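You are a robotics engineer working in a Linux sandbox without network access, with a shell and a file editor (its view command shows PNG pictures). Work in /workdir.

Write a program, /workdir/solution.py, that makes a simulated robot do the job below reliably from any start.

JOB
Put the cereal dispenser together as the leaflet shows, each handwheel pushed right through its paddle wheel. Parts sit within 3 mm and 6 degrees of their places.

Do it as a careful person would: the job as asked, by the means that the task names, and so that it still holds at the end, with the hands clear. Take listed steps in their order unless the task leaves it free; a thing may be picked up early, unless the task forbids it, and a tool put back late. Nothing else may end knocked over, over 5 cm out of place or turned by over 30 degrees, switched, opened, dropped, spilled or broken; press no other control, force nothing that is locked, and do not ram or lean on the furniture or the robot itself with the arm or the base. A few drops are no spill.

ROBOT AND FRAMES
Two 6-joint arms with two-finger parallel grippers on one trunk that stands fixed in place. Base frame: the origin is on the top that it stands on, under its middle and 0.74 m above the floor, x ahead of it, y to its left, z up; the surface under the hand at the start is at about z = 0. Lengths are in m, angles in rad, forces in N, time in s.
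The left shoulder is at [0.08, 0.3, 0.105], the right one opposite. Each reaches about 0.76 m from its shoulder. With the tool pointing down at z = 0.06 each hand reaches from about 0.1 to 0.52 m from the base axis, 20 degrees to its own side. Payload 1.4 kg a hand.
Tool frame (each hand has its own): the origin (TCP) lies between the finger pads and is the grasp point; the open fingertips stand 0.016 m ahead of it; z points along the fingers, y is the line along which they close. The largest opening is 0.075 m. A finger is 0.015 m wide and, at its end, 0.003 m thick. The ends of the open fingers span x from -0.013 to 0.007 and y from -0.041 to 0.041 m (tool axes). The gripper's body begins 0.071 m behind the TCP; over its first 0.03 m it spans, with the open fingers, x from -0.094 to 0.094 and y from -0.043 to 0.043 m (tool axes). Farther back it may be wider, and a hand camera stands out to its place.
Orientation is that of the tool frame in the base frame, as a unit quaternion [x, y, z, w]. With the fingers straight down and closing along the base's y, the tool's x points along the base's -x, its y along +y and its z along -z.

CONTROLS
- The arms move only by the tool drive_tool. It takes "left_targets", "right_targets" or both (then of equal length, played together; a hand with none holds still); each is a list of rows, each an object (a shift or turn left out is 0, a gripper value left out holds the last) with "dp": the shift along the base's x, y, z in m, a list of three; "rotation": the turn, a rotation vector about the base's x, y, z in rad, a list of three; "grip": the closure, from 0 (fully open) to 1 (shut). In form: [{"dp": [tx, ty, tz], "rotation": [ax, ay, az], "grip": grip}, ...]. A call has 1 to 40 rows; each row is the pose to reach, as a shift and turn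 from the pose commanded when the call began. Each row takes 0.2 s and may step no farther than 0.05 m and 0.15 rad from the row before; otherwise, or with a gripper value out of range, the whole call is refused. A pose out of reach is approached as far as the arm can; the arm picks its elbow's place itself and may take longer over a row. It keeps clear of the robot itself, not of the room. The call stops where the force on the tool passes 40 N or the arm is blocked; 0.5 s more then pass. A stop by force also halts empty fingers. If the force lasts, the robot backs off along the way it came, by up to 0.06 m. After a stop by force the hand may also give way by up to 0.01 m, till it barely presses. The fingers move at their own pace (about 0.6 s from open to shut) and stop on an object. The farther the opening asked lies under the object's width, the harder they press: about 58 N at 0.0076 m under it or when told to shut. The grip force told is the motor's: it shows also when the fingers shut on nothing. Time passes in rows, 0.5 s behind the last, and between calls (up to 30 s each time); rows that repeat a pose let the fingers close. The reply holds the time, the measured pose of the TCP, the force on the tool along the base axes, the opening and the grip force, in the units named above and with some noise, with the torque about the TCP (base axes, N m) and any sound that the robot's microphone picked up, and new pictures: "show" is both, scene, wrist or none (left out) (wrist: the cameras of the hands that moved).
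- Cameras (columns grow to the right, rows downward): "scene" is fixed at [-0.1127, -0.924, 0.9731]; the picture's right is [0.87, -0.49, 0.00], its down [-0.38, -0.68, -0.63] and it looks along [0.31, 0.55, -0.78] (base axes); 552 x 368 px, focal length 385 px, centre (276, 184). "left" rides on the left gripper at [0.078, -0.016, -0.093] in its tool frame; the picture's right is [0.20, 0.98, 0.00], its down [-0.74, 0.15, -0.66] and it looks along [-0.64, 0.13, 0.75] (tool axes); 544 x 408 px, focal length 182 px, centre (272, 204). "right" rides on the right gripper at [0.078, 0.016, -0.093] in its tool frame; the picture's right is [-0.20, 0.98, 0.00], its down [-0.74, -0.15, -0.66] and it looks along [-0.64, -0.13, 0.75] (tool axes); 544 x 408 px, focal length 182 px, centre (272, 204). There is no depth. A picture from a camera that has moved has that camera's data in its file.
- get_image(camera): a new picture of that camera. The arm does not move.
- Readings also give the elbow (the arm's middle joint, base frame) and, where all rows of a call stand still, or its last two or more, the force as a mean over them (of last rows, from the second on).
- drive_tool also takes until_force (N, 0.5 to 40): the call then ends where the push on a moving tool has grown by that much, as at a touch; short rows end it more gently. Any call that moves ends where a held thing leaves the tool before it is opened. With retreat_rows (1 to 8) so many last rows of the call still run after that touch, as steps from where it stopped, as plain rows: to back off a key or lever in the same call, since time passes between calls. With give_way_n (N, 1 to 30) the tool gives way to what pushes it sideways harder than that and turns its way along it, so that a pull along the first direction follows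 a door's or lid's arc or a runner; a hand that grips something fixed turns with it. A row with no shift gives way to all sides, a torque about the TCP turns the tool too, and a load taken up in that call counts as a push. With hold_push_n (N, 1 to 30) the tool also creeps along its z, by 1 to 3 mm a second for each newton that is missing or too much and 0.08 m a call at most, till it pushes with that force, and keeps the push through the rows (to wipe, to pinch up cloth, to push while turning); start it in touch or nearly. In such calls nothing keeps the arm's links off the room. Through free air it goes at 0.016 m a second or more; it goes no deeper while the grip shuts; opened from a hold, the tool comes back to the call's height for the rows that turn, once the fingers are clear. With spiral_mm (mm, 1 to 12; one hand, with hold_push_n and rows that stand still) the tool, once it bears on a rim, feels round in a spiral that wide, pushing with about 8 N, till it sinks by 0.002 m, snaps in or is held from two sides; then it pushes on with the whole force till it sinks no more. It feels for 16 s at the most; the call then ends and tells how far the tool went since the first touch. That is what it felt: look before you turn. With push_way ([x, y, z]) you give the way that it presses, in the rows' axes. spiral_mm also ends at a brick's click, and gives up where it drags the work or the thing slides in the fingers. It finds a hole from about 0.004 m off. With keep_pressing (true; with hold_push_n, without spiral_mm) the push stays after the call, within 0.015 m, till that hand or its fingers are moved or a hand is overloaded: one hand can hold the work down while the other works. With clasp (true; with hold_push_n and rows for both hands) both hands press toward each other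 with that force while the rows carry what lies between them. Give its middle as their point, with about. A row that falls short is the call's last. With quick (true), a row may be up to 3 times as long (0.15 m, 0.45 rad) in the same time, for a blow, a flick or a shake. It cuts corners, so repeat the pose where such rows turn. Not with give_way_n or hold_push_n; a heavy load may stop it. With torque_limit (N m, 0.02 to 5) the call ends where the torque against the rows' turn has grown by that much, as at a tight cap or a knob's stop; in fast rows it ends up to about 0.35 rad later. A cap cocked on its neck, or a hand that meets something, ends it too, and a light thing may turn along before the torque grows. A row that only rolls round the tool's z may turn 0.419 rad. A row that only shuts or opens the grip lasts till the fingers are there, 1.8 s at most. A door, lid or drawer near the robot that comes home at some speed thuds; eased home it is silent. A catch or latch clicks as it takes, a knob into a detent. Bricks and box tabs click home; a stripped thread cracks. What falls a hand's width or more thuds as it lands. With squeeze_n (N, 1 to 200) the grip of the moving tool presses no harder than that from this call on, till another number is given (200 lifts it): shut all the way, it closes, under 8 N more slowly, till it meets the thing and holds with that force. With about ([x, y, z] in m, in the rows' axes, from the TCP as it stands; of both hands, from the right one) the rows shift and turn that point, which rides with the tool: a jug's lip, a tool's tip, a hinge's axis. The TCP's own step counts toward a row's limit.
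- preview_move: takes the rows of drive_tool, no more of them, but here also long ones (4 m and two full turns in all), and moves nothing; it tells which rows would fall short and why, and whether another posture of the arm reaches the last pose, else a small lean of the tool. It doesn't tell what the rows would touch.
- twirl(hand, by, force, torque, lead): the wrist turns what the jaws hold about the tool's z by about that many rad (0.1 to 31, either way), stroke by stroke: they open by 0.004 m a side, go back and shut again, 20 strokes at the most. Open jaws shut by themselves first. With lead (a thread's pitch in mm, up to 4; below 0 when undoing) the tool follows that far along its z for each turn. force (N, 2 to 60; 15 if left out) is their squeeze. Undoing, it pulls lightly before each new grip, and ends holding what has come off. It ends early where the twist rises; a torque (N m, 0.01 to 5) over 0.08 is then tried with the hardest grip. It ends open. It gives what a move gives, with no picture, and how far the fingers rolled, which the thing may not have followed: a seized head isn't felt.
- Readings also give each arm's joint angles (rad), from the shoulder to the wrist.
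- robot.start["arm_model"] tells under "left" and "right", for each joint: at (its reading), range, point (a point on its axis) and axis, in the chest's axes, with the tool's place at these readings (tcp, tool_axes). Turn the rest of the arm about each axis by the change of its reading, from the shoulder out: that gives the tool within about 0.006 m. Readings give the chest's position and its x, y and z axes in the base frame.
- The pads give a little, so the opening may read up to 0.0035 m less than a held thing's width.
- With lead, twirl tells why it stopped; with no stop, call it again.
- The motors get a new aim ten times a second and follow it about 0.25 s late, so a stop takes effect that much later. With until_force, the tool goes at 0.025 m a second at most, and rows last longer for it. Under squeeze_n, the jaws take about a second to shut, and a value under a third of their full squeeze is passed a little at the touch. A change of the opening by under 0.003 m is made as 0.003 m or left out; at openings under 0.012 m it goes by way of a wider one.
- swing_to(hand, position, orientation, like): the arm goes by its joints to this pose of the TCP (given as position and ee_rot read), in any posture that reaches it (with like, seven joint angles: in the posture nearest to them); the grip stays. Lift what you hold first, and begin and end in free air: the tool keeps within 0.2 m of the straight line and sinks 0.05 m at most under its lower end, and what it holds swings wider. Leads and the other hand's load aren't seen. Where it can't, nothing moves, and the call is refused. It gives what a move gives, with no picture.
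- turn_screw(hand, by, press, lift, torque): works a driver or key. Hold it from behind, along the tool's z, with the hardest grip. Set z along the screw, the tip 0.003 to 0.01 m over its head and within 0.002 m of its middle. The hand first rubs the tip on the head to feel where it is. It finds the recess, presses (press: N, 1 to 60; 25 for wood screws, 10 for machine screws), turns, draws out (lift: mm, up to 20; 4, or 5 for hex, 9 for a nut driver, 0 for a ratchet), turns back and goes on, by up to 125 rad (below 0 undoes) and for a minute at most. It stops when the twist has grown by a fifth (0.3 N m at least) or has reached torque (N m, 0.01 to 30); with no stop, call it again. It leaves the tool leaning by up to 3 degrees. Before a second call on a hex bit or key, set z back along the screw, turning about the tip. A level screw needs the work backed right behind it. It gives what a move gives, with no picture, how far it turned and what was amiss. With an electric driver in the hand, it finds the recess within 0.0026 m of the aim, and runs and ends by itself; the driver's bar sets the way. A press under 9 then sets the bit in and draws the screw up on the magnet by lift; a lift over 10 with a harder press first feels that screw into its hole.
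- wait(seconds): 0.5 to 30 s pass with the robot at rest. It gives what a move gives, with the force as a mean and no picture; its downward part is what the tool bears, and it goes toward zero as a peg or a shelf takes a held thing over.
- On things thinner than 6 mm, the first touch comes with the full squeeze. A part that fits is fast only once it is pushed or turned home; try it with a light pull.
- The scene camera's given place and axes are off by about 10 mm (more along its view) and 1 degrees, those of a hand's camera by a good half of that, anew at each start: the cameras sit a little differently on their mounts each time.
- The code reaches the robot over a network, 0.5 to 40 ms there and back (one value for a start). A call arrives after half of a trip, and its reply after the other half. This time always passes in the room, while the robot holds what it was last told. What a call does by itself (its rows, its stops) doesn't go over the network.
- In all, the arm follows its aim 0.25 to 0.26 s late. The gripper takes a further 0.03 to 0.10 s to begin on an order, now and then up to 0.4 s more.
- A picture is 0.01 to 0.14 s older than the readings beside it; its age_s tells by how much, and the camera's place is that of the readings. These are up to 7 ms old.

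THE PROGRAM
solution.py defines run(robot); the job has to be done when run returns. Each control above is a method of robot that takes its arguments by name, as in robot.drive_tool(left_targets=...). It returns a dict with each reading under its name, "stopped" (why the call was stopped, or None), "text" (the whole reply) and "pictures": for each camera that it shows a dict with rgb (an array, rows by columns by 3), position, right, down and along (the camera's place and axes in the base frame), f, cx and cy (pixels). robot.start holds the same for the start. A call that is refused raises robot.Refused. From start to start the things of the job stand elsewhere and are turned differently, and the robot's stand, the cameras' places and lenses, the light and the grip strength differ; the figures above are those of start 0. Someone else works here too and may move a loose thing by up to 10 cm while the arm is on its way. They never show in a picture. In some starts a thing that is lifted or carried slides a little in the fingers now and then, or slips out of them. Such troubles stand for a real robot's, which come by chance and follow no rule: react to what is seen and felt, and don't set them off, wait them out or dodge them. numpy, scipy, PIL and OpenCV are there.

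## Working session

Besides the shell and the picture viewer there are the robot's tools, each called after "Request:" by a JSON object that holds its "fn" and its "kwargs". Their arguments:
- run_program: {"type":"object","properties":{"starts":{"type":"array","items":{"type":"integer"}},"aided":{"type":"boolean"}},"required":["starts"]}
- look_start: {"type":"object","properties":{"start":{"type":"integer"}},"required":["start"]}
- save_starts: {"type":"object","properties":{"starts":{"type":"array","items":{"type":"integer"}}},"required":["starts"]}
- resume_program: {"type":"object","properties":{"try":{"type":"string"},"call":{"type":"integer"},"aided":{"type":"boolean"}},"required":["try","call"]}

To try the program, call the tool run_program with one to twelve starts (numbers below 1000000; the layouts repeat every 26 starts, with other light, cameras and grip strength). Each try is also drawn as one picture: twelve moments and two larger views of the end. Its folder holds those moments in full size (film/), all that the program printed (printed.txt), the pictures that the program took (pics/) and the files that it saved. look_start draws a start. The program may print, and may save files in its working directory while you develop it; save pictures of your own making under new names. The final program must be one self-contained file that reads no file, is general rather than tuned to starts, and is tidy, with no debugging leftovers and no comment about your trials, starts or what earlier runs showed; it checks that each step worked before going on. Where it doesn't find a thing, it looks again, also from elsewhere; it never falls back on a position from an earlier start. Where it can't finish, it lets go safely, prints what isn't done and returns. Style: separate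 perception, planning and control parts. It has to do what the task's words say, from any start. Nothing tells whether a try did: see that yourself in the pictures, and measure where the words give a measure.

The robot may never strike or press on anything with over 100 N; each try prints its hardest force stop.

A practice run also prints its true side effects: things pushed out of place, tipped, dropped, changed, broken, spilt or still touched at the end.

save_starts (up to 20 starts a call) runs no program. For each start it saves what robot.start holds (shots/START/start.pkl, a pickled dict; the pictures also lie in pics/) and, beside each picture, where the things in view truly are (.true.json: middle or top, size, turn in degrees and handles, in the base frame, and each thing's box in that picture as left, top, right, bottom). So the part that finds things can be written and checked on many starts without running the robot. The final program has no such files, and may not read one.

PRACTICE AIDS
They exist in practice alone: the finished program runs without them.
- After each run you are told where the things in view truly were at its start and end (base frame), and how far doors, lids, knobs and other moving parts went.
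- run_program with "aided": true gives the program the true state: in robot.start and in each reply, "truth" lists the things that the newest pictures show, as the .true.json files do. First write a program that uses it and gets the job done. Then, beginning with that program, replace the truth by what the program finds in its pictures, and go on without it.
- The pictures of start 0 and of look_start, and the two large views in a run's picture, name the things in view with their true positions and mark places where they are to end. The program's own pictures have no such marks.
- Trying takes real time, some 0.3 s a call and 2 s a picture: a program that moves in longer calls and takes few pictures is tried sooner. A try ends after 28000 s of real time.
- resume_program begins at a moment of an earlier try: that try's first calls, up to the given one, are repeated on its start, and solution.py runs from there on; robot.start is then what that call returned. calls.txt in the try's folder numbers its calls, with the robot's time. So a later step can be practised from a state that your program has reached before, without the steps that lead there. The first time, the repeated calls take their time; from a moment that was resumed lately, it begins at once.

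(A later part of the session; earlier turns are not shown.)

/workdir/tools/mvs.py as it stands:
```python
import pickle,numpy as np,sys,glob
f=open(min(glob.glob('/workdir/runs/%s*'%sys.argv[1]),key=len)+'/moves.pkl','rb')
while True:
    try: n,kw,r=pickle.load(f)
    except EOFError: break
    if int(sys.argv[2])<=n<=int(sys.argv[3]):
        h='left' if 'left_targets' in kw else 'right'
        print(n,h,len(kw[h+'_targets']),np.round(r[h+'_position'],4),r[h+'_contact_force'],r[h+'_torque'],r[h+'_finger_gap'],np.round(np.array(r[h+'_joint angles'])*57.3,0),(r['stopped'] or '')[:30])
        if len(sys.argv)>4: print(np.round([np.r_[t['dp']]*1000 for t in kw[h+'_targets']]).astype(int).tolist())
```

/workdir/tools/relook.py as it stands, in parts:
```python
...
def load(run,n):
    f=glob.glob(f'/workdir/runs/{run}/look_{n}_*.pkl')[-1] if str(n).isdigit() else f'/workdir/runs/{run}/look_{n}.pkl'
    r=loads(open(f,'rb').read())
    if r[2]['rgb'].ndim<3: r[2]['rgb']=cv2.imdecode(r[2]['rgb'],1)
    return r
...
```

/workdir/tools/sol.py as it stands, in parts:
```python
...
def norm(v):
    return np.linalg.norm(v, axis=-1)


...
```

```bash
cd /workdir; tools/lg 069_start328 140 175 | cut -c1-190; python3 tools/mvs.py 069_start328 157 165 | cut -c1-170; tools/lg 069_start330 33 130 | grep -E "MOVE|DONE|TROUBLE|glide err.*F \[-?[0-9][0-9]" | cut -c1-190
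```

```text
/workdir/runs/069_start328
143 284 look right tr 0.54/155
145 290 look right tr 0.65/225
150 312 look right tr 0.66/228
152 318 look right tr 0.76/148
156 332 look right tr 0.75/148
156 332 misfit@0 1.3 0.2 [ 0.8 -1. 0.1 0.1 -0.1 0. ]
156 332 verify tr True 0.26
156 332 misfit@0 1.3 0.2 [ 0.8 -1. 0.1 0.1 -0.1 0. ]
156 332 DONE tray [ 0.8 -1. 0.1 0.1 -0.1 0. ] T [ 1. -1. 26.] yaw 180 tilt 0 z [0.016, 0.036] bel [-0. 0. 0.] st [0.312, -0.337]
156 332 MOVE bridge right 3.1 seat [74. 46. 63. 70. 90. 64.] [-19. -3. 106. 76. 90. 72.] plan 1s
158 340 look right br 0.49/472
160 345 look right br 0.61/550
161 349 TEXT stopped in row 15 (right hand): the force on the tool passed its limit at 40 N (the readings are from after the stop); the commanded pose
163 350 grip 58 -> 57.6
164 354 TROUBLE the right arm stopped in row 15 (right hand): the force on the tool passed its limit at 40 N (the readings are from after the stop); t
165 354 look scene 
165 354 MOVE bridge right 4.8 seat [74. 46. 63. 70. 89. 64.] [-19. -4. 106. 76. 90. 72.] plan 1s
167 358 look right br 0.60/572
170 370 grip 0 -> 35.4
172 374 look right br 0.57/494
174 380 look scene 
175 380 look right st 0.46/402 br 0.59/494
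157 right 29 [0.1775 0.0866 0.0841] [0.2, -1.2, 1.8] [-0.09, 0.1, 0.08] 0.0576 [69. 37.  0. 65. 77. 91. 44.] 
159 right 20 [0.1326 0.1456 0.0449] [-0.6, -2.1, -0.7] [-0.05, 0.01, 0.0] 0.0576 [76. 46.  0. 59. 73. 90. 63.] 
161 right 26 [0.1321 0.1518 0.0235] [1.7, 4.3, 1.5] [0.02, 0.02, 0.01] 0.0575 [76. 48.  0. 60. 70. 90. 64.] stopped in row 15 (right hand)
162 right 1 [0.1321 0.1518 0.0236] [1.2, 3.9, 1.1] [-0.01, 0.01, -0.03] 0.0576 [76. 48.  0. 60. 70. 90. 64.] 
163 right 1 [0.1321 0.1518 0.0236] [0.9, 3.7, 1.8] [-0.09, 0.06, -0.01] 0.0576 [76. 48.  0. 60. 70. 90. 64.] 
164 right 15 [0.1304 0.1464 0.0394] [0.3, 0.8, -0.3] [-0.01, 0.0, 0.04] 0.0576 [76. 47.  0. 58. 74. 89. 63.] 
 36 83 DONE hopper T [478.2 -32.8 65. ] yaw -81 tilt 0 z [0.0, 0.13] bel [ 1. -1. -1.] st [0.203, -0.202]
 40 93 TROUBLE the stand has moved T [ 0. 0. 65.] yaw 0 tilt 0 z [0.0, 0.13] bel [ 0. -0. 2.] st [0.28, -0.204]
 43 99 MOVE stand right 0.1 [ 0.3 -0.22] [-10. -14. 123. 60. 89. -4.] [-12. -11. 121. 59. 89. -4.] plan 10s
 63 138 DONE stand T [-0. 0. 65.] yaw 0 tilt 0 z [0.0, 0.13] bel [ 0. -0. 2.] st [0.286, -0.215]
 76 159 DONE stand T [-0. 0. 65.] yaw 0 tilt 0 z [0.0, 0.13] bel [ 0. -0. 2.] st [0.286, -0.215]
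 89 179 DONE stand T [-0. 0. 65.] yaw 0 tilt 0 z [0.0, 0.13] bel [ 0. -0. 2.] st [0.286, -0.215]
102 200 DONE stand T [-0. 0. 65.] yaw 0 tilt 0 z [0.0, 0.13] bel [ 0. -0. 2.] st [0.286, -0.215]
102 200 MOVE tray right 0.2 seat [-50. 39. 74. 65. 90. -63.] [ 33. -6. 129. 56. 90. -51.] plan 1s
```

```bash
cd /workdir; sed -n '/^ 43 /,/^102 /p' runs/069_start330/log.txt | cut -c1-150; python3 tools/mvs.py 069_start330 50 76 | cut -c1-150; cat src/c_arm.py src/j_room.py
```

```text
 43    99  look right 
 43    99 MOVE stand right 0.1 [ 0.3  -0.22] [-10. -14. 123.  60.  89.  -4.] [-12. -11. 121.  59.  89.  -4.] plan 10s
 45   111  look right  st 0.48/517
 47   115  look right  st 0.48/516
 48   120   glide err [-1.2 -0.2  0.1] [-0.  -0.3 -0.2] F [-0.6, -1.2, -0.8]
 49   121   grip 0 -> 18.0
 50   123   glide err [-0.   0.   0.1] [ 0.1  0.1 -0.1] F [2.4, 1.9, 0.3]
 51   123  look right  st 0.44/421
 58   131   glide err [-4.8  0.5  0.2] [0.2 1.4 0.4] F [-5.2, 10.1, -4.2]
 59   131  look right  st 0.44/429
 61   134   grip 30 -> 30.0
 62   138   glide err [ 2.8 -1.1  2.3] [-0.4 -0.9 -0.3] F [-0.5, 0.5, -0.3]
 63   138  look right  st 0.49/483
 63   138   DONE stand  T [-0.  0. 65.] yaw 0 tilt 0 z [0.0, 0.13] bel [ 0. -0.  2.] st [0.286, -0.215]
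 63   138 CHECKPOINT 
 63   138 MOVE stand right 0.1 [ 0.3  -0.22] [-13. -12. 121.  60.  89.  -6.] [-12. -11. 121.  59.  89.  -4.] plan 0s
 65   142  look right  st 0.48/477
 66   147   glide err [-0.6 -0.6  0.7] [ 0.   0.2 -0.3] F [0.1, -0.6, -0.1]
 67   148   grip 0 -> 18.0
 68   150   glide err [-0. -0. -0.] [ 0.   0.  -0.2] F [-0.9, 2.4, 0.2]
 69   150  look right  st 0.45/418
 71   152   glide err [-4.7  0.6 -0.1] [0.2 0.7 1.3] F [-7.7, 1.0, -0.6]
 72   152  look right  st 0.45/421
 74   155   grip 30 -> 30.0
 75   159   glide err [ 4.1 -0.6 -0. ] [-0.4 -0.7  0. ] F [0.8, -0.7, -0.8]
 76   159  look right  st 0.48/462
 76   159   DONE stand  T [-0.  0. 65.] yaw 0 tilt 0 z [0.0, 0.13] bel [ 0. -0.  2.] st [0.286, -0.215]
 76   159 CHECKPOINT 
 76   159 MOVE stand right 0.1 [ 0.3  -0.22] [-12. -12. 121.  59.  89.  -6.] [-12. -11. 121.  59.  89.  -4.] plan 0s
 78   162  look right  st 0.46/485
 79   168   glide err [-0.9  0.8  0.5] [ 0.  -0.   0.1] F [-2.1, -0.2, -1.0]
 80   169   grip 0 -> 18.0
 81   170   glide err [-0.  -0.2 -0. ] [ 0.1 -0.  -0.3] F [-1.8, -0.7, -0.7]
 82   170  look right  st 0.45/425
 84   173   glide err [-5.   0.4 -0.1] [0.1 0.8 1.1] F [-7.2, 0.1, -0.4]
 85   173  look right  st 0.45/430
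 87   175   grip 30 -> 30.0
 88   179   glide err [ 2.8  0.2 -0.5] [-0.2 -0.5  0.1] F [0.0, 0.3, -0.6]
 89   179  look right  st 0.48/475
 89   179   DONE stand  T [-0.  0. 65.] yaw 0 tilt 0 z [0.0, 0.13] bel [ 0. -0.  2.] st [0.286, -0.215]
 89   179 CHECKPOINT 
 89   179 MOVE stand right 0.1 [ 0.3  -0.22] [-12. -12. 121.  59.  89.  -6.] [-12. -11. 121.  59.  89.  -4.] plan 0s
 91   182  look right  st 0.47/486
 92   188   glide err [ 0.4 -0.1  0.5] [-0.   0.1  0. ] F [1.6, -0.5, 0.8]
 93   189   grip 0 -> 18.0
 94   191   glide err [-0.  -0.4 -0. ] [ 0.  -0.  -0.2] F [1.6, 0.8, 0.4]
 95   191  look right  st 0.44/419
 97   194   glide err [-4.9  0.7 -0.1] [0.2 0.8 1.1] F [-7.4, -0.6, -1.2]
 98   194  look right  st 0.45/424
100   196   grip 30 -> 30.0
101   200   glide err [ 2.8 -1.  -0.2] [-0.4 -0.6  0.1] F [0.2, 0.5, -0.9]
102   200  look right  st 0.48/459
50 right 5 [ 0.2653 -0.3318  0.0909] [2.4, 1.9, 0.3] [-0.29, 0.28, -0.02] 0.018 [-10. -14.   0. 124.  60.  89.  -1.] 
52 right 3 [ 0.2655 -0.3322  0.0907] [-6.0, 5.2, -0.1] [-0.57, -0.48, 0.09] 0.018 [-10. -14.   0. 124.  60.  89.  -1.] 
53 right 3 [ 0.2662 -0.3334  0.0906] [-7.2, 10.5, 0.1] [-1.15, -0.3, 0.18] 0.0182 [-11. -12.   0. 122.  61.  87.  -2.] 
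54 right 3 [ 0.2665 -0.3337  0.0906] [-7.0, 12.0, -2.4] [-1.21, -0.3, 0.35] 0.0182 [-11. -11.   0. 122.  62.  87.  -2.] 
55 right 3 [ 0.267  -0.3339  0.091 ] [-8.7, 14.0, -2.3] [-1.07, -0.39, 0.57] 0.0182 [-11. -11.   0. 121.  62.  87.  -3.] 
56 right 3 [ 0.2679 -0.3363  0.0912] [-8.0, 12.3, -0.8] [-0.94, -0.11, 0.68] 0.0185 [-12. -11.   0. 121.  62.  87.  -3.] 
57 right 3 [ 0.2683 -0.3368  0.091 ] [-6.5, 12.5, 0.6] [-0.82, -0.04, 0.7] 0.0182 [-12. -11.   0. 121.  61.  87.  -3.] 
58 right 3 [ 0.2721 -0.3418  0.0912] [-5.2, 10.1, -4.2] [-0.29, 0.14, 0.8] 0.018 [-12. -11.   0. 121.  60.  89.  -3.] 
60 right 4 [ 0.272  -0.3421  0.0909] [0.1, 0.3, -0.2] [-0.25, 0.3, 0.19] 0.018 [-12. -11.   0. 121.  60.  89.  -3.] 
61 right 1 [ 0.272  -0.3422  0.0909] [-0.5, 0.6, -1.8] [-0.01, 0.01, 0.04] 0.03 [-12. -11.   0. 121.  60.  89.  -3.] 
62 right 18 [ 0.2746 -0.3427  0.1598] [-0.5, 0.5, -0.3] [-0.01, -0.01, -0.05] 0.03 [-12. -11.   0. 105.  75.  89.  -3.] 
64 right 10 [ 0.2753 -0.3433  0.1582] [-0.6, 0.5, 1.0] [0.0, 0.02, -0.03] 0.045 [-12. -11.   0. 106.  74.  89.  -4.] 
66 right 24 [ 0.2739 -0.3432  0.0909] [0.1, -0.6, -0.1] [-0.02, 0.04, 0.01] 0.045 [-12. -11.   0. 121.  60.  89.  -4.] 
67 right 1 [ 0.2737 -0.3426  0.091 ] [-0.5, 0.5, 0.0] [-0.06, -0.01, -0.07] 0.018 [-12. -11.   0. 121.  60.  88.  -4.] 
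68 right 5 [ 0.2737 -0.3426  0.091 ] [-0.9, 2.4, 0.2] [-0.57, -0.09, -0.15] 0.018 [-12. -11.   0. 121.  60.  88.  -4.] 
70 right 3 [ 0.2738 -0.3423  0.0909] [-5.7, 1.4, 0.2] [-0.41, -0.52, 0.09] 0.018 [-12. -11.   0. 121.  60.  88.  -3.] 
71 right 3 [ 0.2741 -0.3423  0.0909] [-7.7, 1.0, -0.6] [-0.43, -0.51, 0.38] 0.018 [-12. -10.   0. 121.  60.  88.  -3.] 
73 right 1 [ 0.2742 -0.3418  0.0909] [0.7, 0.1, 0.2] [-0.09, 0.26, 0.05] 0.018 [-12. -10.   0. 121.  60.  88.  -3.] 
74 right 1 [ 0.2742 -0.3417  0.0909] [0.5, 0.4, -0.6] [-0.02, 0.04, 0.0] 0.03 [-12. -10.   0. 121.  60.  88.  -3.] 
75 right 18 [ 0.2786 -0.3422  0.1576] [0.8, -0.7, -0.8] [0.0, -0.01, 0.03] 0.03 [-12. -10.   0. 105.  75.  88.  -3.] 


# ======================================================================================
# The arms' geometry
# ======================================================================================

SIDES = {"right": 1, "left": -1}
LOWER = np.array([-2.583, -1.535, 0.035, -1.535, 0.035, -2.059])
UPPER = np.array([3.019, 2.059, 3.054, 1.535, 3.106, 2.059])
UPPER_ARM, FOREARM, WRIST_DROP = 0.264, np.array([0.245, 0.0, 0.06]), 0.074
WRIST_TO_TOOL = np.array([-0.044, 0.0, -0.1662])
FINGERS_DOWN = np.diag([-1.0, 1.0, -1.0])
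WIDEST = 0.075

FINGER_BALLS = np.array([  # x, distance outside the pad, z, radius
    (3.5, 1.5, 13.5, 2.5), (-3, 1.5, 13.5, 2.5), (-9, 2, 8, 3), (3, 2.5, 3, 3.5), (-16, 3, -2, 4),
    (1, 4.5, -12, 5.5), (-25, 4.5, -12, 5.5), (-2, 8, -29, 9), (-21, 8, -29, 9), (-40, 8, -31, 9),
    (-6, 12, -54, 13), (-32, 12, -54, 13), (-58, 12, -56, 13), (-82, 12, -67, 13)]) * MM
BODY_BALLS = np.array(  # x, y toward the camera's side, z, radius
    [(x, y, -84, 16) for x in (-8, -44, -80) for y in (-33, 0, 33)]
    + [(-44, 0, -115, 33), (-44, 0, -145, 33), (5, 5, -121, 11), (32, 9, -116, 11), (58, 13, -110, 11),
       (87, 17, -103, 22)]) * MM
LINK_RADII = np.array([38, 36, 36, 44, 36, 34, 34, 34, 38, 40, 36]) * MM
FINGER_COUNT = 2 * len(FINGER_BALLS)


def arm_root(hand):
    return np.array([0.06, -0.3 * SIDES[hand], 0.105])


def arm_chain(hand, q):
    """A point on each joint's axis, the axes, and the tool's pose."""
    s, q = SIDES[hand], np.moveaxis(q, -1, 0)
    turn = rot_z(s * q[0])
    shoulder = arm_root(hand) + 0.02 * turn[..., 0]
    elbow = shoulder + UPPER_ARM * (turn @ rot_y(q[1]))[..., 2]
    wrist = elbow + turn @ rot_y(q[1] + q[2] - np.pi / 2) @ FOREARM
    pitched = turn @ rot_y(q[1] + q[2] + q[3] - np.pi)
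    knuckle = wrist - WRIST_DROP * pitched[..., 2]
    rolled = pitched @ rot_x(-s * (q[4] - np.pi / 2)) @ rot_z(-s * q[5])
    points = np.stack([shoulder - 0.02 * turn[..., 0], shoulder, elbow, wrist, knuckle, knuckle], -2)
    axes = np.stack([s * turn[..., 2]] + 3 * [turn[..., 1]] + [-s * pitched[..., 0], -s * rolled[..., 2]], -2)
    return points, axes, frame(knuckle + rolled @ WRIST_TO_TOOL, rolled @ FINGERS_DOWN)


def tool_pose(hand, q):
    return arm_chain(hand, q)[2]


def jacobian(hand, q, pose):
    """The twist of a pose that rides on the tool, in its own axes, for a turn of each joint."""
    points, axes, _ = arm_chain(hand, q)
    return np.r_[(np.cross(axes, pose[:3, 3] - points) @ pose[:3, :3]).T, (axes @ pose[:3, :3]).T]


def joints_for(hand, pose):
    """Joint angles for a tool pose, with the elbow up; the elbow is straight beyond the arm's length."""
    s, rolled = SIDES[hand], pose[..., :3, :3] @ FINGERS_DOWN
    x, y, z = np.moveaxis(pose[..., :3, 3] - rolled @ WRIST_TO_TOOL - arm_root(hand), -1, 0)
    heading = np.arctan2(y, x)
    local = rot_z(-heading) @ rolled
    lean = np.arcsin(np.clip(-local[..., 1, 2], -1, 1))
    pitch, roll = np.arctan2(local[..., 0, 2], local[..., 2, 2]), np.arctan2(local[..., 1, 0], local[..., 1, 1])
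    out, up = np.hypot(x, y) - 0.02 + WRIST_DROP * np.sin(pitch), z + WRIST_DROP * np.cos(pitch)
    forearm = norm(FOREARM)
    cosine = np.clip((out ** 2 + up ** 2 - UPPER_ARM ** 2 - forearm ** 2) / (2 * UPPER_ARM * forearm), -1, 1)
    bend = np.arccos(cosine)
    shoulder = np.arctan2(out, up) - np.arctan2(forearm * np.sin(bend), UPPER_ARM + forearm * cosine)
    elbow = bend + np.arctan2(FOREARM[2], FOREARM[0])
    return np.stack([s * heading, shoulder, elbow, pitch + np.pi - shoulder - elbow, np.pi / 2 - s * lean, -s * roll], -1)


def joint_room(q):
    """How far the joints are from their stops, the elbow from being straight and the wrist from locking."""
    stops = np.minimum(q - LOWER, UPPER - q).min(-1)
    forearm = q[..., 1] + q[..., 2]
    knuckle = (0.02 + UPPER_ARM * np.sin(q[..., 1]) + FOREARM[0] * np.sin(forearm) - FOREARM[2] * np.cos(forearm)
               + WRIST_DROP * np.sin(forearm + q[..., 3]))
    return np.min([stops, (q[..., 2] - 0.72) / 2, (1.2 - np.abs(q[..., 4] - np.pi / 2)) / 2, 3.5 * (knuckle - 0.04)], 0)


def gripper_balls(hand, opening):
    """Balls (x, y, z, radius) that fill the fingers, then the gripper's body and camera."""
    finger = FINGER_BALLS + [0, opening / 2, 0, 0]
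    return np.concatenate([finger, finger * [1, -1, 1, 1], BODY_BALLS * [1, SIDES[hand], 1, 1]])


def link_centres(points, axes):
    """Centres of the balls that fill the upper arm, the forearm and the wrist."""
    shoulder, elbow, wrist, knuckle = (points[..., k, :] for k in (1, 2, 3, 4))
    across = unit(np.cross(wrist - elbow, axes[..., 2, :]))
    crook = elbow + 0.23 * (wrist - elbow) + 0.055 * across
    ahead = np.cross(axes[..., 3, :], unit(wrist - knuckle))
    centres = [shoulder + share * (elbow - shoulder) for share in (0.3, 0.53, 0.76, 1.0)]
    centres += [crook + share * (wrist - crook) for share in (0.0, 0.25, 0.5, 0.75, 1.0)]
    return np.stack(centres + [knuckle, knuckle + 0.06 * ahead], -2)


def arm_balls(hand, q, opening):
    points, axes, tool = arm_chain(hand, q)
    gripper = gripper_balls(hand, opening)
    centres = np.concatenate([carry(tool, gripper[:, :3]), link_centres(points, axes)], -2)
    return centres, np.r_[gripper[:, 3], LINK_RADII]


# ======================================================================================
# Planning: keeping clear of the room
# ======================================================================================

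FIXTURES = [(at(0, 0, 55), (48, 48, 55)), (at(-45, 0, 250), (45, 30, 150)),
            (at(60, 300, 10), (36, 100, 10)), (at(60, -300, 10), (36, 100, 10)),
            (at(470, 100, 0, rot_y(25 * DEG)) @ at(50, 0, 150), (50, 350, 150))]
FAR_ENOUGH, FINGER_TRUST, TREMOR_ROOM, OVERHEAD = 0.06, 6 * MM, 3 * MM, 0.165
FOOT_OFFSET, FOOT_HALF = np.array([0.007, 0, 0]), np.array([0.029, 0.109, 0.062])
OWN_RADII = np.r_[0.047, LINK_RADII[:5] - 4 * MM]
LEVERS = np.array([0.5, 0.5, 0.4, 0.3, 0.25, 0.15])


class Room:
    """Boxes around the fixtures, the parts of a layout and the arm that rests."""

    def __init__(self, layout, extras):
        boxes = [(pose, np.array(half) * MM, None) for pose, half in FIXTURES + extras]
        boxes += [(pose @ frame(centre), half, part) for part, pose in layout.items() for centre, half in part.kind.shape.boxes]
        poses, self.halves, self.owners = (np.array(column) for column in zip(*boxes))
        self.centres, self.axes = poses[:, :3, 3], poses[:, :3, :3]
        self.reach = (np.abs(self.axes) @ self.halves[..., None])[..., 0] + FAR_ENOUGH

    def gaps(self, points, trusted=()):
        """Each point's distance from the nearest box; the trusted parts count as a little farther off."""
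        flat = points.reshape(-1, 3)
        near = np.all((self.centres + self.reach > flat.min(0)) & (self.centres - self.reach < flat.max(0)), 1)
        axes = self.axes[near].transpose(2, 0, 1)
        local = axes.astype(np.float32) @ flat.T.astype(np.float32) - np.sum(axes * self.centres[near], 2, np.float32)[..., None]
        outside = np.maximum(np.abs(local) - self.halves[near].T[..., None].astype(np.float32), 0)
        distances = np.sqrt(np.sum(outside * outside, 0))
        distances[[owner in trusted for owner in self.owners[near]]] += FINGER_TRUST
        return distances.min(0, initial=1.0).reshape(points.shape[:-1])

    def floor_gaps(self, points, below=0.14, cell=4 * MM):
        """Each point's distance, as seen from above, from the boxes that begin below that height."""
        free = np.ones(np.ceil((TABLE_HIGH - TABLE_LOW) / cell).astype(int)[::-1], np.uint8)
        signs = np.stack(np.meshgrid(*3 * [(-1, 1)]), -1).reshape(-1, 3)
        for centre, axes, half in zip(self.centres, self.axes, self.halves):
            corners = centre + signs * half @ axes.T
            if corners[:, 2].min() < below:
                cv2.fillConvexPoly(free, cv2.convexHull(np.round((corners[:, :2] - TABLE_LOW) / cell).astype(np.int32)), 0)
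        gaps = cv2.distanceTransform(np.pad(free[1:-1, 1:-1], 1), cv2.DIST_L2, 5) * cell
        cells = np.clip(np.round((points[..., :2] - TABLE_LOW) / cell).astype(int), 0, np.array(free.shape[::-1]) - 1)
        return gaps[cells[..., 1], cells[..., 0]]


class Body:
    """An arm in a room, with its opening and the points of what it carries, in the tool's axes."""

    def __init__(self, tool, room, opening, load=np.zeros((0, 3))):
        self.hand, self.spare, self.room, self.laden = tool.hand, tool.spare, room, len(load) > 0
        self.misreading = tool.misreading()
        self.balls = np.concatenate([gripper_balls(tool.hand, opening), np.c_[load, np.full(len(load), 2 * MM)]])

    def own_gaps(self, q):
        """The gaps from the hand to the arm's own shoulder, links and foot; the robot goes by its readings for these."""
        points, axes, tool = arm_chain(self.hand, q - self.misreading)
        hand, own = carry(tool, self.balls[:, :3]), np.concatenate([points[:, 1:2], link_centres(points, axes)[:, :5]], 1)
        foot = norm(np.maximum(np.abs(hand - (arm_root(self.hand) + FOOT_OFFSET) * [1, 1, 0]) - FOOT_HALF, 0))
        return np.minimum((norm(hand[:, :, None] - own[:, None]) - OWN_RADII).min(2), foot) - self.balls[:, 3] - TREMOR_ROOM

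    def clearance(self, q, trusted=None):
        """The least gap to the room and to the arm itself. Fingers may come near the trusted parts and the table."""
        points, axes, tool = arm_chain(self.hand, q)
        hand, radii = carry(tool, self.balls[:, :3]), self.balls[:, 3]
        fingers, rest = hand[:, :FINGER_COUNT], hand[:, FINGER_COUNT:]
        credit = 0.0 if trusted is None else FINGER_TRUST
        gaps = [np.minimum(self.room.gaps(fingers, trusted or ()), fingers[..., 2] + credit) - radii[:FINGER_COUNT],
                np.minimum(self.room.gaps(rest), rest[..., 2]) - radii[FINGER_COUNT:],
                self.room.gaps(link_centres(points, axes)) - LINK_RADII, self.own_gaps(q)]
        return np.minimum(np.concatenate(gaps, 1).min(1), FAR_ENOUGH)


def posture(hand, azimuth, radius, height, pitch):
    """Joint angles that put the tool that far from the shoulder's axis and over the table, leaning outward."""
    pose = frame(arm_root(hand) * [1, 1, 0], rot_z(azimuth)) @ frame(np.stack([radius, 0 * radius, height], -1), rot_y(-pitch) @ FINGERS_DOWN)
    return joints_for(hand, pose)


def arm_boxes(hand, q):
    """Boxes, as (pose, half sizes in millimetres), around an arm; the robot wants much room at its links."""
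    points, axes, tool = arm_chain(hand, q)
    boxes = [(frame(centre), 3 * [radius / MM + 45 - 15 * (k < 3)]) for k, (centre, radius) in enumerate(zip(link_centres(points, axes), LINK_RADII))]
    return boxes + [(frame(arm_root(hand) - 0.03 * UP), (48, 48, 78)), (tool @ at(6, 0, -115), (103, 50, 50)),
                    (tool @ at(-30, 0, -26), (45, 50, 42))]


def between(start, end, spacing):
    shares = np.linspace(0, 1, int(np.abs(end - start) @ LEVERS / spacing) + 2)
    return start + shares[:, None] * (end - start)


def dense(path, spacing):
    return np.concatenate([between(a, b, spacing)[:-1] for a, b in zip(path, path[1:])] + [path[-1:]])


class Route:
    """Finds a way between two postures. An empty hand keeps over the height of all loose things where it can."""

    def __init__(self, body, start, goal):
        self.body, self.ends, self.climb = body, np.array([start, goal]), 0.0
        self.end_gaps, self.end_tools = body.clearance(self.ends), tool_pose(body.hand, self.ends)

    def lay_nodes(self, random):
        """Postures near each end, and travelling postures in between."""
        body, tools = self.body, self.end_tools
        nearby = [shifted(tool, height * way) for tool in tools for way in (UP, -tool[:3, 2])
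                  for height in (0.015, 0.03, 0.05, 0.08, 0.11)]
        for tool in tools:
            sizes = random.uniform(0.1, 1, (130, 1))
            shifts = sizes * (0.13 * UP + 0.05 * random.normal(size=(130, 3)))
            twists = Rotation.from_rotvec(sizes * 0.25 * random.normal(size=(130, 3))).as_matrix()
            nearby += list(frame(tool[:3, 3] + shifts, twists @ tool[:3, :3]))
        radius, height, pitch = np.meshgrid(np.arange(0.13, 0.42, 0.07), np.arange(0.07, 0.45, 0.06), np.arange(0, 61, 20) * DEG)
        levels = posture(body.hand, 0.0, radius.ravel(), height.ravel(), pitch.ravel())
        nodes, groups = [joints_for(body.hand, np.array(nearby))], [-1 - np.arange(len(nearby))]
        for heading in self.ends[:, 0]:
            for roll in self.ends[:, 5]:
                nodes.append(np.c_[np.full(len(levels), heading), levels[:, 1:5], np.full(len(levels), roll)])
                groups.append(np.arange(len(levels)))
        usable = body.spare(np.concatenate(nodes)) > 0.07
        self.nodes, self.groups = np.concatenate(nodes)[usable], np.concatenate(groups)[usable]

    def slack(self, q, margin):
        """The clearance beyond the margin, which shrinks toward the two ends."""
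        travel = np.abs(q[:, None] - self.ends) @ LEVERS
        gaps = self.body.clearance(q) - np.minimum((self.end_gaps - 3 * MM + 0.06 * travel).min(1), margin)
        places, ends = tool_pose(self.body.hand, q)[:, :3, 3], self.end_tools[:, :3, 3]
        lowest = (ends[:, 2] - 0.05 + self.climb * norm(places[:, None, :2] - ends[:, :2])).min(1)
        return np.minimum(gaps, places[:, 2] - np.minimum(lowest, OVERHEAD))

    def is_straight(self, margin):
        return self.passable(*self.ends, margin)

    def passable(self, a, b, margin):
        q = between(a, b, 0.015)
        return all(len(part) == 0 or self.slack(part, margin).min() >= 0 for part in (q[2::4], q))

    def search(self, margin, patience=120):
        clear = self.slack(self.nodes, margin) >= 0
        nodes, groups = np.concatenate([self.ends, self.nodes[clear]]), np.r_[-1000, -1001, self.groups[clear]]
        places = tool_pose(self.body.hand, nodes)[:, :3, 3]
        lengths = norm((nodes[:, None] - nodes) * LEVERS) + norm(places[:, None] - places)
        linked = (np.argsort(np.argsort(lengths, 1), 1) < 12) | (groups[:, None] == groups)
        lengths, checked = (lengths + 0.01) * (linked | linked.T), set()
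        for _ in range(patience):
            before = dijkstra(csr_matrix(lengths), indices=1, return_predecessors=True)[1]
            if before[0] < 0:
                break
            path = [0]
            while path[-1] != 1:
                path.append(before[path[-1]])
            failed = [(a, b) for a, b in zip(path, path[1:])
                      if (a, b) not in checked and not self.passable(nodes[a], nodes[b], margin)]
            if not failed:
                return self.shortened(list(nodes[path]), margin)
            checked.update(zip(path, path[1:]))
            for a, b in failed:
                lengths[a, b] = lengths[b, a] = 0
        return None

    def shortened(self, path, margin):
        for k in range(len(path) - 2):
            for skip in range(len(path) - 1, k + 1, -1):
                if self.passable(path[k], path[skip], margin):
                    del path[k + 1:skip]
                    break

    def find(self, rounds=4):
        """The way with the widest margin, or None. Each further round lays other nodes and asks for a little less."""
        random = np.random.default_rng(0)
        for least in np.linspace(0.006, 0.003, rounds):
            self.lay_nodes(random)
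            for self.climb, margin in ((1.4, 0.028), (0.0, 0.028), (0.0, 0.018), (0.0, 0.01), (0.0, least))[self.body.laden:]:
                path = self.ends if self.is_straight(margin) else self.search(margin)
                if path is not None:
                    return path
        return None
```

```bash
cd /workdir; python3 - <<'EOF'
import pickle,glob,numpy as np
np.set_printoptions(precision=1,suppress=True,linewidth=200)
def moves(run):
    f=open(glob.glob('runs/%s*/moves.pkl'%run)[0],'rb'); out=[]
    while True:
        try: out.append(pickle.load(f))
        except EOFError: return out
for run in ('069_start328','060_start317'):
  for n,kw,r in moves(run):
    if r['stopped'] and 'force' in r['stopped']:
        print(run,n,r['text'][:700])
        for k,row in enumerate(list(kw.values())[0]): print(k+1,np.array(row['dp'])*1000,np.degrees(row['rotation']))
EOF
grep -B6 -A3 "force on the tool" runs/060_start317/log.txt | cut -c1-170 | head -24
```

```text
069_start328 161 t: 348.9
left_position: [0.1693, 0.5275, 0.2446]
left_ee_rot: [-0.529, 0.814, 0.128, 0.203]
left_contact_force: [0.2, 0.5, 0.1]
left_torque: [-0.02, 0.01, 0.02]
left_finger_gap: 0.0145
left_grip_force: 0.1
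left_joint angles: [-1.124, -0.246, 0.0, 1.576, 1.326, 1.578, 0.028]
left_elbow: [0.0411, 0.26, 0.3609]
right_position: [0.1321, 0.1518, 0.0235]
right_ee_rot: [-0.106, 0.994, 0.017, 0.002]
right_contact_force: [1.7, 4.3, 1.5]
right_torque: [0.02, 0.02, 0.01]
right_finger_gap: 0.0575
right_grip_force: 0.0
right_joint angles: [1.323, 0.834, 0.0, 1.049, 1.225, 1.562, 1.112]
right_elbow: [0.1131, -0.0912, 0.2819]
right joints allow a turn about the tool's z of: [0.873, -1.047]
chest position: 
1 [ -4.1  -1.1 -23.4] [-4.4 -0.3 -0.7]
2 [-0.9  3.2 -1.5] [ 0.6  0.2 -0.1]
3 [ 2.1  5.8 20.7] [5.6 0.5 0.5]
4 [-0.8  2.4 -6.8] [ 0.5  0.1 -0.1]
5 [ -3.9  -2.9 -34. ] [-4.7 -0.4 -0.6]
6 [ -0.8   2.5 -11.5] [ 0.4  0.1 -0.1]
7 [ 2.2  6.2 11.3] [5.6 0.5 0.5]
8 [ -0.8   2.5 -16.3] [ 0.4  0.1 -0.1]
9 [ -4.   -3.2 -43.5] [-4.7 -0.4 -0.6]
10 [ -0.7   2.6 -19.8] [ 0.4  0.1 -0.1]
11 [2.3 6.7 4.3] [5.6 0.4 0.5]
12 [ -1.    2.3 -23.3] [ 0.   0.1 -0.1]
13 [ -4.6  -4.3 -50.3] [-5.6 -0.5 -0.6]
14 [ -0.8   2.5 -22. ] [ 0.3  0.1 -0.1]
15 [2.6 7.1 7. ] [6.2 0.5 0.6]
16 [ -0.6   2.9 -20. ] [ 0.7  0.1 -0.1]
17 [ -4.   -3.2 -46.5] [-4.8 -0.4 -0.6]
18 [ -0.8   2.5 -22. ] [ 0.3  0.1 -0.1]
19 [2.2 6.6 3. ] [5.4 0.4 0.5]
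20 [ -0.6   2.9 -20. ] [ 0.7  0.1 -0.1]
21 [ -3.5  -2.2 -42.7] [-4.  -0.4 -0.5]
22 [ -0.8   2.5 -22. ] [ 0.3  0.1 -0.1]
23 [ 1.7  6.  -1. ] [4.6 0.4 0.4]
24 [ -3.   -1.2 -38.8] [-3.2 -0.3 -0.4]
25 [ 1.2  5.5 -4.9] [3.8 0.3 0.3]
26 [ -0.7   2.7 -21. ] [ 0.5  0.1 -0.1]
060_start317 129 t: 281.8
left_position: [0.1647, 0.5153, 0.2294]
left_ee_rot: [-0.549, 0.811, 0.09, 0.18]
left_contact_force: [0.2, -0.1, 0.2]
left_torque: [-0.01, -0.01, 0.01]
left_finger_gap: 0.0492
left_grip_force: 0.0
left_joint angles: [-1.152, -0.243, 0.0, 1.618, 1.363, 1.536, 0.045]
left_elbow: [0.042, 0.26, 0.361]
right_position: [0.2071, -0.7163, 0.02]
right_ee_rot: [0.997, 0.062, -0.028, -0.019]
right_contact_force: [-0.4, 0.4, -0.5]
right_torque: [-0.03, -0.02, -0.02]
right_finger_gap: 0.03
right_grip_force: 0.1
right_joint angles: [-1.312, 0.733, 0.0, 1.234, 1.223, 1.618, 1.707]
right_elbow: [0.11, -0.49, 0.3009]
right joints allow a turn about the tool's z of: [0.175, -3.84]
chest position: [-0
1 [ -0.8   7.1 -20.6] [ 4.2  4.  -0.4]
2 [ 1.2  0.5 -0.6] [0.  0.4 0. ]
3 [ 2.7 -4.9 20.3] [-4.3 -2.9  0.7]
4 [ 1.2  0.5 -6.3] [0.  0.4 0. ]
5 [ -1.    7.6 -32.2] [ 4.2  3.9 -0.4]
6 [  1.2   0.6 -11.1] [0.  0.4 0. ]
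7 [ 2.8 -5.1 10.8] [-4.3 -2.9  0.7]
8 [  1.2   0.7 -15.9] [0.1 0.4 0. ]
9 [ -1.1   8.1 -41.8] [ 4.3  3.9 -0.4]
10 [  1.2   0.6 -19.4] [-0.   0.4  0. ]
11 [ 2.9 -5.6  3.8] [-4.4 -2.9  0.7]
12 [  1.    1.1 -22.8] [ 0.3  0.7 -0. ]
13 [ -1.6   9.5 -48.4] [ 4.9  4.5 -0.5]
14 [  1.1   0.8 -21.5] [ 0.1  0.5 -0. ]
15 [ 3.  -6.1  6.4] [-4.9 -3.3  0.7]
16 [  1.3   0.2 -19.6] [-0.2  0.2  0. ]
17 [ -1.2   8.2 -44.8] [ 4.3  3.9 -0.4]
18 [  1.1   0.8 -21.5] [ 0.1  0.5 -0. ]
19 [ 2.8 -5.3  2.5] [-4.2 -2.8  0.6]
20 [  1.3   0.2 -19.6] [-0.2  0.2  0. ]
21 [ -0.7   6.9 -41.2] [ 3.6  3.4 -0.4]
22 [  1.1   0.8 -21.5] [ 0.1  0.5 -0. ]
23 [ 2.6 -4.4 -1.3] [-3.5 -2.3  0.5]
24 [ -0.4   5.7 -37.5] [ 3.   2.8 -0.3]
25 [ 2.3 -3.5 -5.1] [-2.8 -1.8  0.4]
26 [  1.2   0.5 -20.6] [-0.1  0.4  0. ]
124   257  look right  st 0.47/796
124   257   DONE stand  T [ 0.  0. 65.] yaw 0 tilt 0 z [0.0, 0.13] bel [ 0. -0.  2.] st [0.315, -0.317]
124   257 CHECKPOINT 
124   257 MOVE tray right 0.3 seat [-77.  40.  71.  66.  90.  97.] [-16.  -5. 127.  56.  90.  68.] plan 8s
126   272  look right  tr 0.58/178
128   277  look right  tr 0.58/180
129   282   TEXT stopped in row 19 (right hand): the force on the tool passed its limit at 40 N (the readings are from after the stop); the commanded pose is now the meas
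131   283   grip 30 -> 30.0
132   287   glide err [-1.   2.8 -5.1] [ 0.7  0.3 -0. ] F [-1.0, 5.9, -2.6]
132   287 TROUBLE the right arm stopped in row 19 (right hand): the force on the tool passed its limit at 40 N (the readings are from after the stop); the commanded pose 
133   287  look scene  !grli 0.03/68
133   287 CHECKPOINT 
135   296  look right 
```

```bash
cd /workdir; sed -n '/^ 17 /,/^ 50 /p' runs/069_start321/log.txt | cut -c1-170; echo; sed -n '/^52[0-9] /,/^556 /p' runs/069_start326/log.txt | cut -c1-170 | head -70
```

```text
 17    32  look scene 
 17    32 CHECKPOINT 
 17    32 MOVE hopper right 4.1 [ 0.1  -0.72] [-41.   2. 101.  61. 104.  45.] [-91.  23.  76.  59.  89.  -1.] plan 9s
 19    44  look right  ho 0.39/366
 21    48  look right  ho 0.43/427
 22    52   glide err [-0.5 -0.2  0.1] [-0.1  0.2 -0.1] F [2.7, -1.3, 2.0]
 23    53   grip 0 -> 2.7
 24    55   glide err [-1.3  0.1 -4. ] [-0.1  0.1 -0.1] F [-1.4, 1.6, -2.4]
 25    55  look right  ho 0.44/469
 27    59  look scene 
 28    59  look right  ho 0.42/469
 30    64  look right  ho 0.43/466
 31    68   glide err [-1.1  1.7  8.3] [-0.7  0.4  0. ] F [-0.5, 0.8, 1.1]
 32    71   glide err [-0.8  1.7 13.5] [-1.   0.4  0.2] F [-1.4, -2.8, 5.5]
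 33    74   glide err [ 1.1 -1.5 -0.2] [-0.3 -0.2  0.1] F [0.5, 1.0, -2.3]
 33    74 TROUBLE the hopper does not come down on the table T [ 384.4 -241.6   73. ] yaw -8 tilt 2 z [0.006, 0.14] bel [ 4.  3. 23.] st [0.276, -0.305]
 34    74  look right  ho 0.45/467
 35    74  look right  ho 0.45/467
 36    74  look scene 
 36    74 CHECKPOINT 
 36    74 MOVE hopper right 4.1 [ 0.1  -0.72] [-91.  22.  71.  65.  89.  -1.] [-90.  19.  81.  60.  97.  22.] plan 0s
 38    79  look right  ho 0.34/467
 39    82   glide err [1.1 3.3 5.2] [-0.1  0.1  0.4] F [0.7, 2.3, -1.5]
 41    84   grip 15 -> 14.6
 42    86   glide err [ 0.7 -5.8  6. ] [-2.2  0.   0. ] F [-0.4, 1.4, -2.2]
 43    86  look right  ho 0.38/436
 43    86   DONE hopper  T [ 387.3 -234.9   65. ] yaw -30 tilt 0 z [0.0, 0.13] bel [-1.  1.  0.] st [0.276, -0.305]
 43    86 CHECKPOINT 
 43    86 MOVE stand right 0.2 [ 0.34 -0.34] [-27.   0. 110.  60.  84. -35.] [-29.  15.  93.  62.  84. -36.] plan 0s
 45    92  look right  st 0.47/205
 47    95  look right  st 0.47/521
 48    98   glide err [-1.5  0.5  1.2] [ 0.9 -0.1  0.4] F [0.5, -1.2, -0.4]
 49    98  look right  st 0.47/552
 50   104   glide err [ 0.3 -0.  -0.4] [-0.  0. -0.] F [1.3, -1.3, -1.0]

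523  1127  look right  orli 0.69/176
525  1130  look right  orli 0.62/343
526  1134   glide err [ 0.1 -1.6  2.8] [ 0.5 -0.5 -0.1] F [-0.5, -0.4, 0.2]
527  1137   glide err [ 0.6  0.4 -0.1] [ 0.1 -0.2 -0.2] F [0.6, 0.8, 0.1]
528  1138   grip 0 -> 22.8
529  1140   glide err [-0.2 -2.  -5.7] [-0.9  0.7  0. ] F [0.2, 1.2, -2.1]
530  1140  look right  orli 0.54/309
532  1144  look scene  !pawh 0.00/0
533  1144  look right  !st 0.00/0 orli 0.50/307
535  1147  look right  !st 0.00/0 orli 0.48/306
537  1153   glide err [0.6 0.8 0.7] [0.1 0.  0.1] F [0.1, -0.4, -1.1]
537  1153    misfit@10 1.1 0.7 [-0.9  0.5  0.7 -0.   0.1  0.1]
538  1156   glide err [0.1 1.3 0.8] [ 0.1 -0.2  0.1] F [0.0, 0.2, 0.2]
538  1156    misfit@11 1.4 1.0 [-1.3  0.1  0.8  0.2  0.1  0.1]
539  1158   glide err [-0.4 -0.9 -0.4] [ 0.  -0.1  0. ] F [-1.3, -1.5, -4.9]
539  1158    misfit@11 1.0 -0.3 [ 0.9 -0.3 -0.4  0.1  0.   0. ]
540  1158  look right  orli 0.35/244 !pawh 0.00/0
540  1158    misfit@11 3.1 -6.0 [ 2.4  0.6 -6.6 -1.  -0.4 -0.6]
541  1161   glide err [ 0.5  0.6 -0.6] [0.  0.2 0.1] F [1.3, 0.5, -0.2]
541  1161    misfit@11 0.8 -0.5 [-0.7  0.4 -0.6 -0.2  0.   0.1]
542  1161  look right  orli 0.47/307 !pawh 0.00/0
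542  1161    misfit@11 1.1 -0.5 [-0.7  0.6 -0.5 -0.1  0.   0.1]
543  1164   glide err [-0.5  0.5  0.6] [0.  0.1 0.3] F [0.3, -0.8, 0.8]
543  1164    misfit@3 2.7 0.7 [-0.1 -2.5  0.6 -0.1  0.   0.3]
544  1164  look right  orli 0.36/244 !pawh 0.00/0
544  1164    misfit@3 1.9 2.5 [ 1.3 -1.3  2.4  0.2  0.1  0. ]
545  1168   glide err [-0.4 -0.7  2.7] [ 0.1 -0.5  0.1] F [-0.5, 0.4, -1.6]
545  1168    misfit@0 0.7 0.5 [ 0.6 -0.1  0.3  0.5  0.1  0.1]
546  1168  look right  orli 0.37/236 !pawh 0.00/0
546  1168    misfit@0 0.8 -1.0 [ 0.1  0.6 -1.1  0.3  0.   0.1]
546  1168    misfit@0 0.8 -1.0 [ 0.1  0.6 -1.1  0.3  0.   0.1]
547  1170   glide err [ 0.1 -0.1  0.9] [-0.  -0.1  0. ] F [-0.1, 0.0, -2.4]
549  1172   grip 35 -> 34.8
550  1174   glide err [1.6 1.7 7.4] [ 0.8 -1.3  0.2] F [-0.5, 0.5, -0.6]
551  1174  look right  orli 0.55/292
551  1174    misfit@0 2.0 -0.2 [ 1.7 -0.7 -0.4 -0.4 -0.1 -0.1]
551  1174   verify orli True 0.40
551  1174    misfit@0 2.0 -0.2 [ 1.7 -0.7 -0.4 -0.4 -0.1 -0.1]
553  1176  look right  orli 0.56/278
553  1176    misfit@0 0.8 -2.9 [-0.4 -0.4 -3.7 -1.5 -0.4  0.2]
555  1180  look right  orli 0.60/258 !pawh 0.00/0
555  1180    misfit@0 4.8 5.1 [-1.4 -3.6  4.9 -0.  -0.4  0.8]
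555  1180 TROUBLE the orange lid does not sit right T [-62.9  -4.8 312. ] yaw 3 tilt 0 z [0.296, 0.328] bel [ 0.  1. -2.] st [0.322, -0.244]
556  1180  look scene  !pawh 0.00/0
```

```bash
cd /workdir; python3 - <<'EOF'
import glob,re,numpy as np,collections
np.set_printoptions(precision=2,suppress=True)
E=collections.defaultdict(list)
for f in glob.glob('runs/06[09]_start*/log.txt'):
    for l in open(f):
        w=l.split()
        if len(w)>3 and w[2]=='END':
            v=np.array([float(x) for x in l.split('[')[1].split(']')[0].split()])
            if np.linalg.norm(v)<8: E[w[3][-2:]].append(v)
for k,v in E.items():
    v=np.array(v); n=np.linalg.norm(v,axis=1); print(k,len(v),'mean',v.mean(0),'sd',v.std(0),'top',np.sort(n)[-4:])
EOF
```

```text
tr 24 mean [ 0.53 -0.4   0.25] sd [0.81 0.65 0.83] top [1.44 1.44 3.   4.36]
br 23 mean [0.29 0.6  0.  ] sd [0.62 0.47 0.  ] top [1.42 1.42 1.42 1.44]
ch 46 mean [0.17 0.59 0.  ] sd [0.68 0.61 0.  ] top [1.77 1.84 1.9  2.14]
wh 44 mean [0.15 0.46 0.  ] sd [0.77 0.85 0.  ] top [1.97 2.14 2.33 2.76]
ha 45 mean [0.18 0.03 0.  ] sd [0.8  0.74 0.  ] top [1.7  1.97 2.15 2.48]
ho 44 mean [0.29 0.61 0.  ] sd [0.72 0.82 0.  ] top [1.9  2.14 2.38 2.42]
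li 44 mean [0.27 0.76 0.  ] sd [0.8  1.03 0.  ] top [2.4  2.61 2.72 2.83]
```

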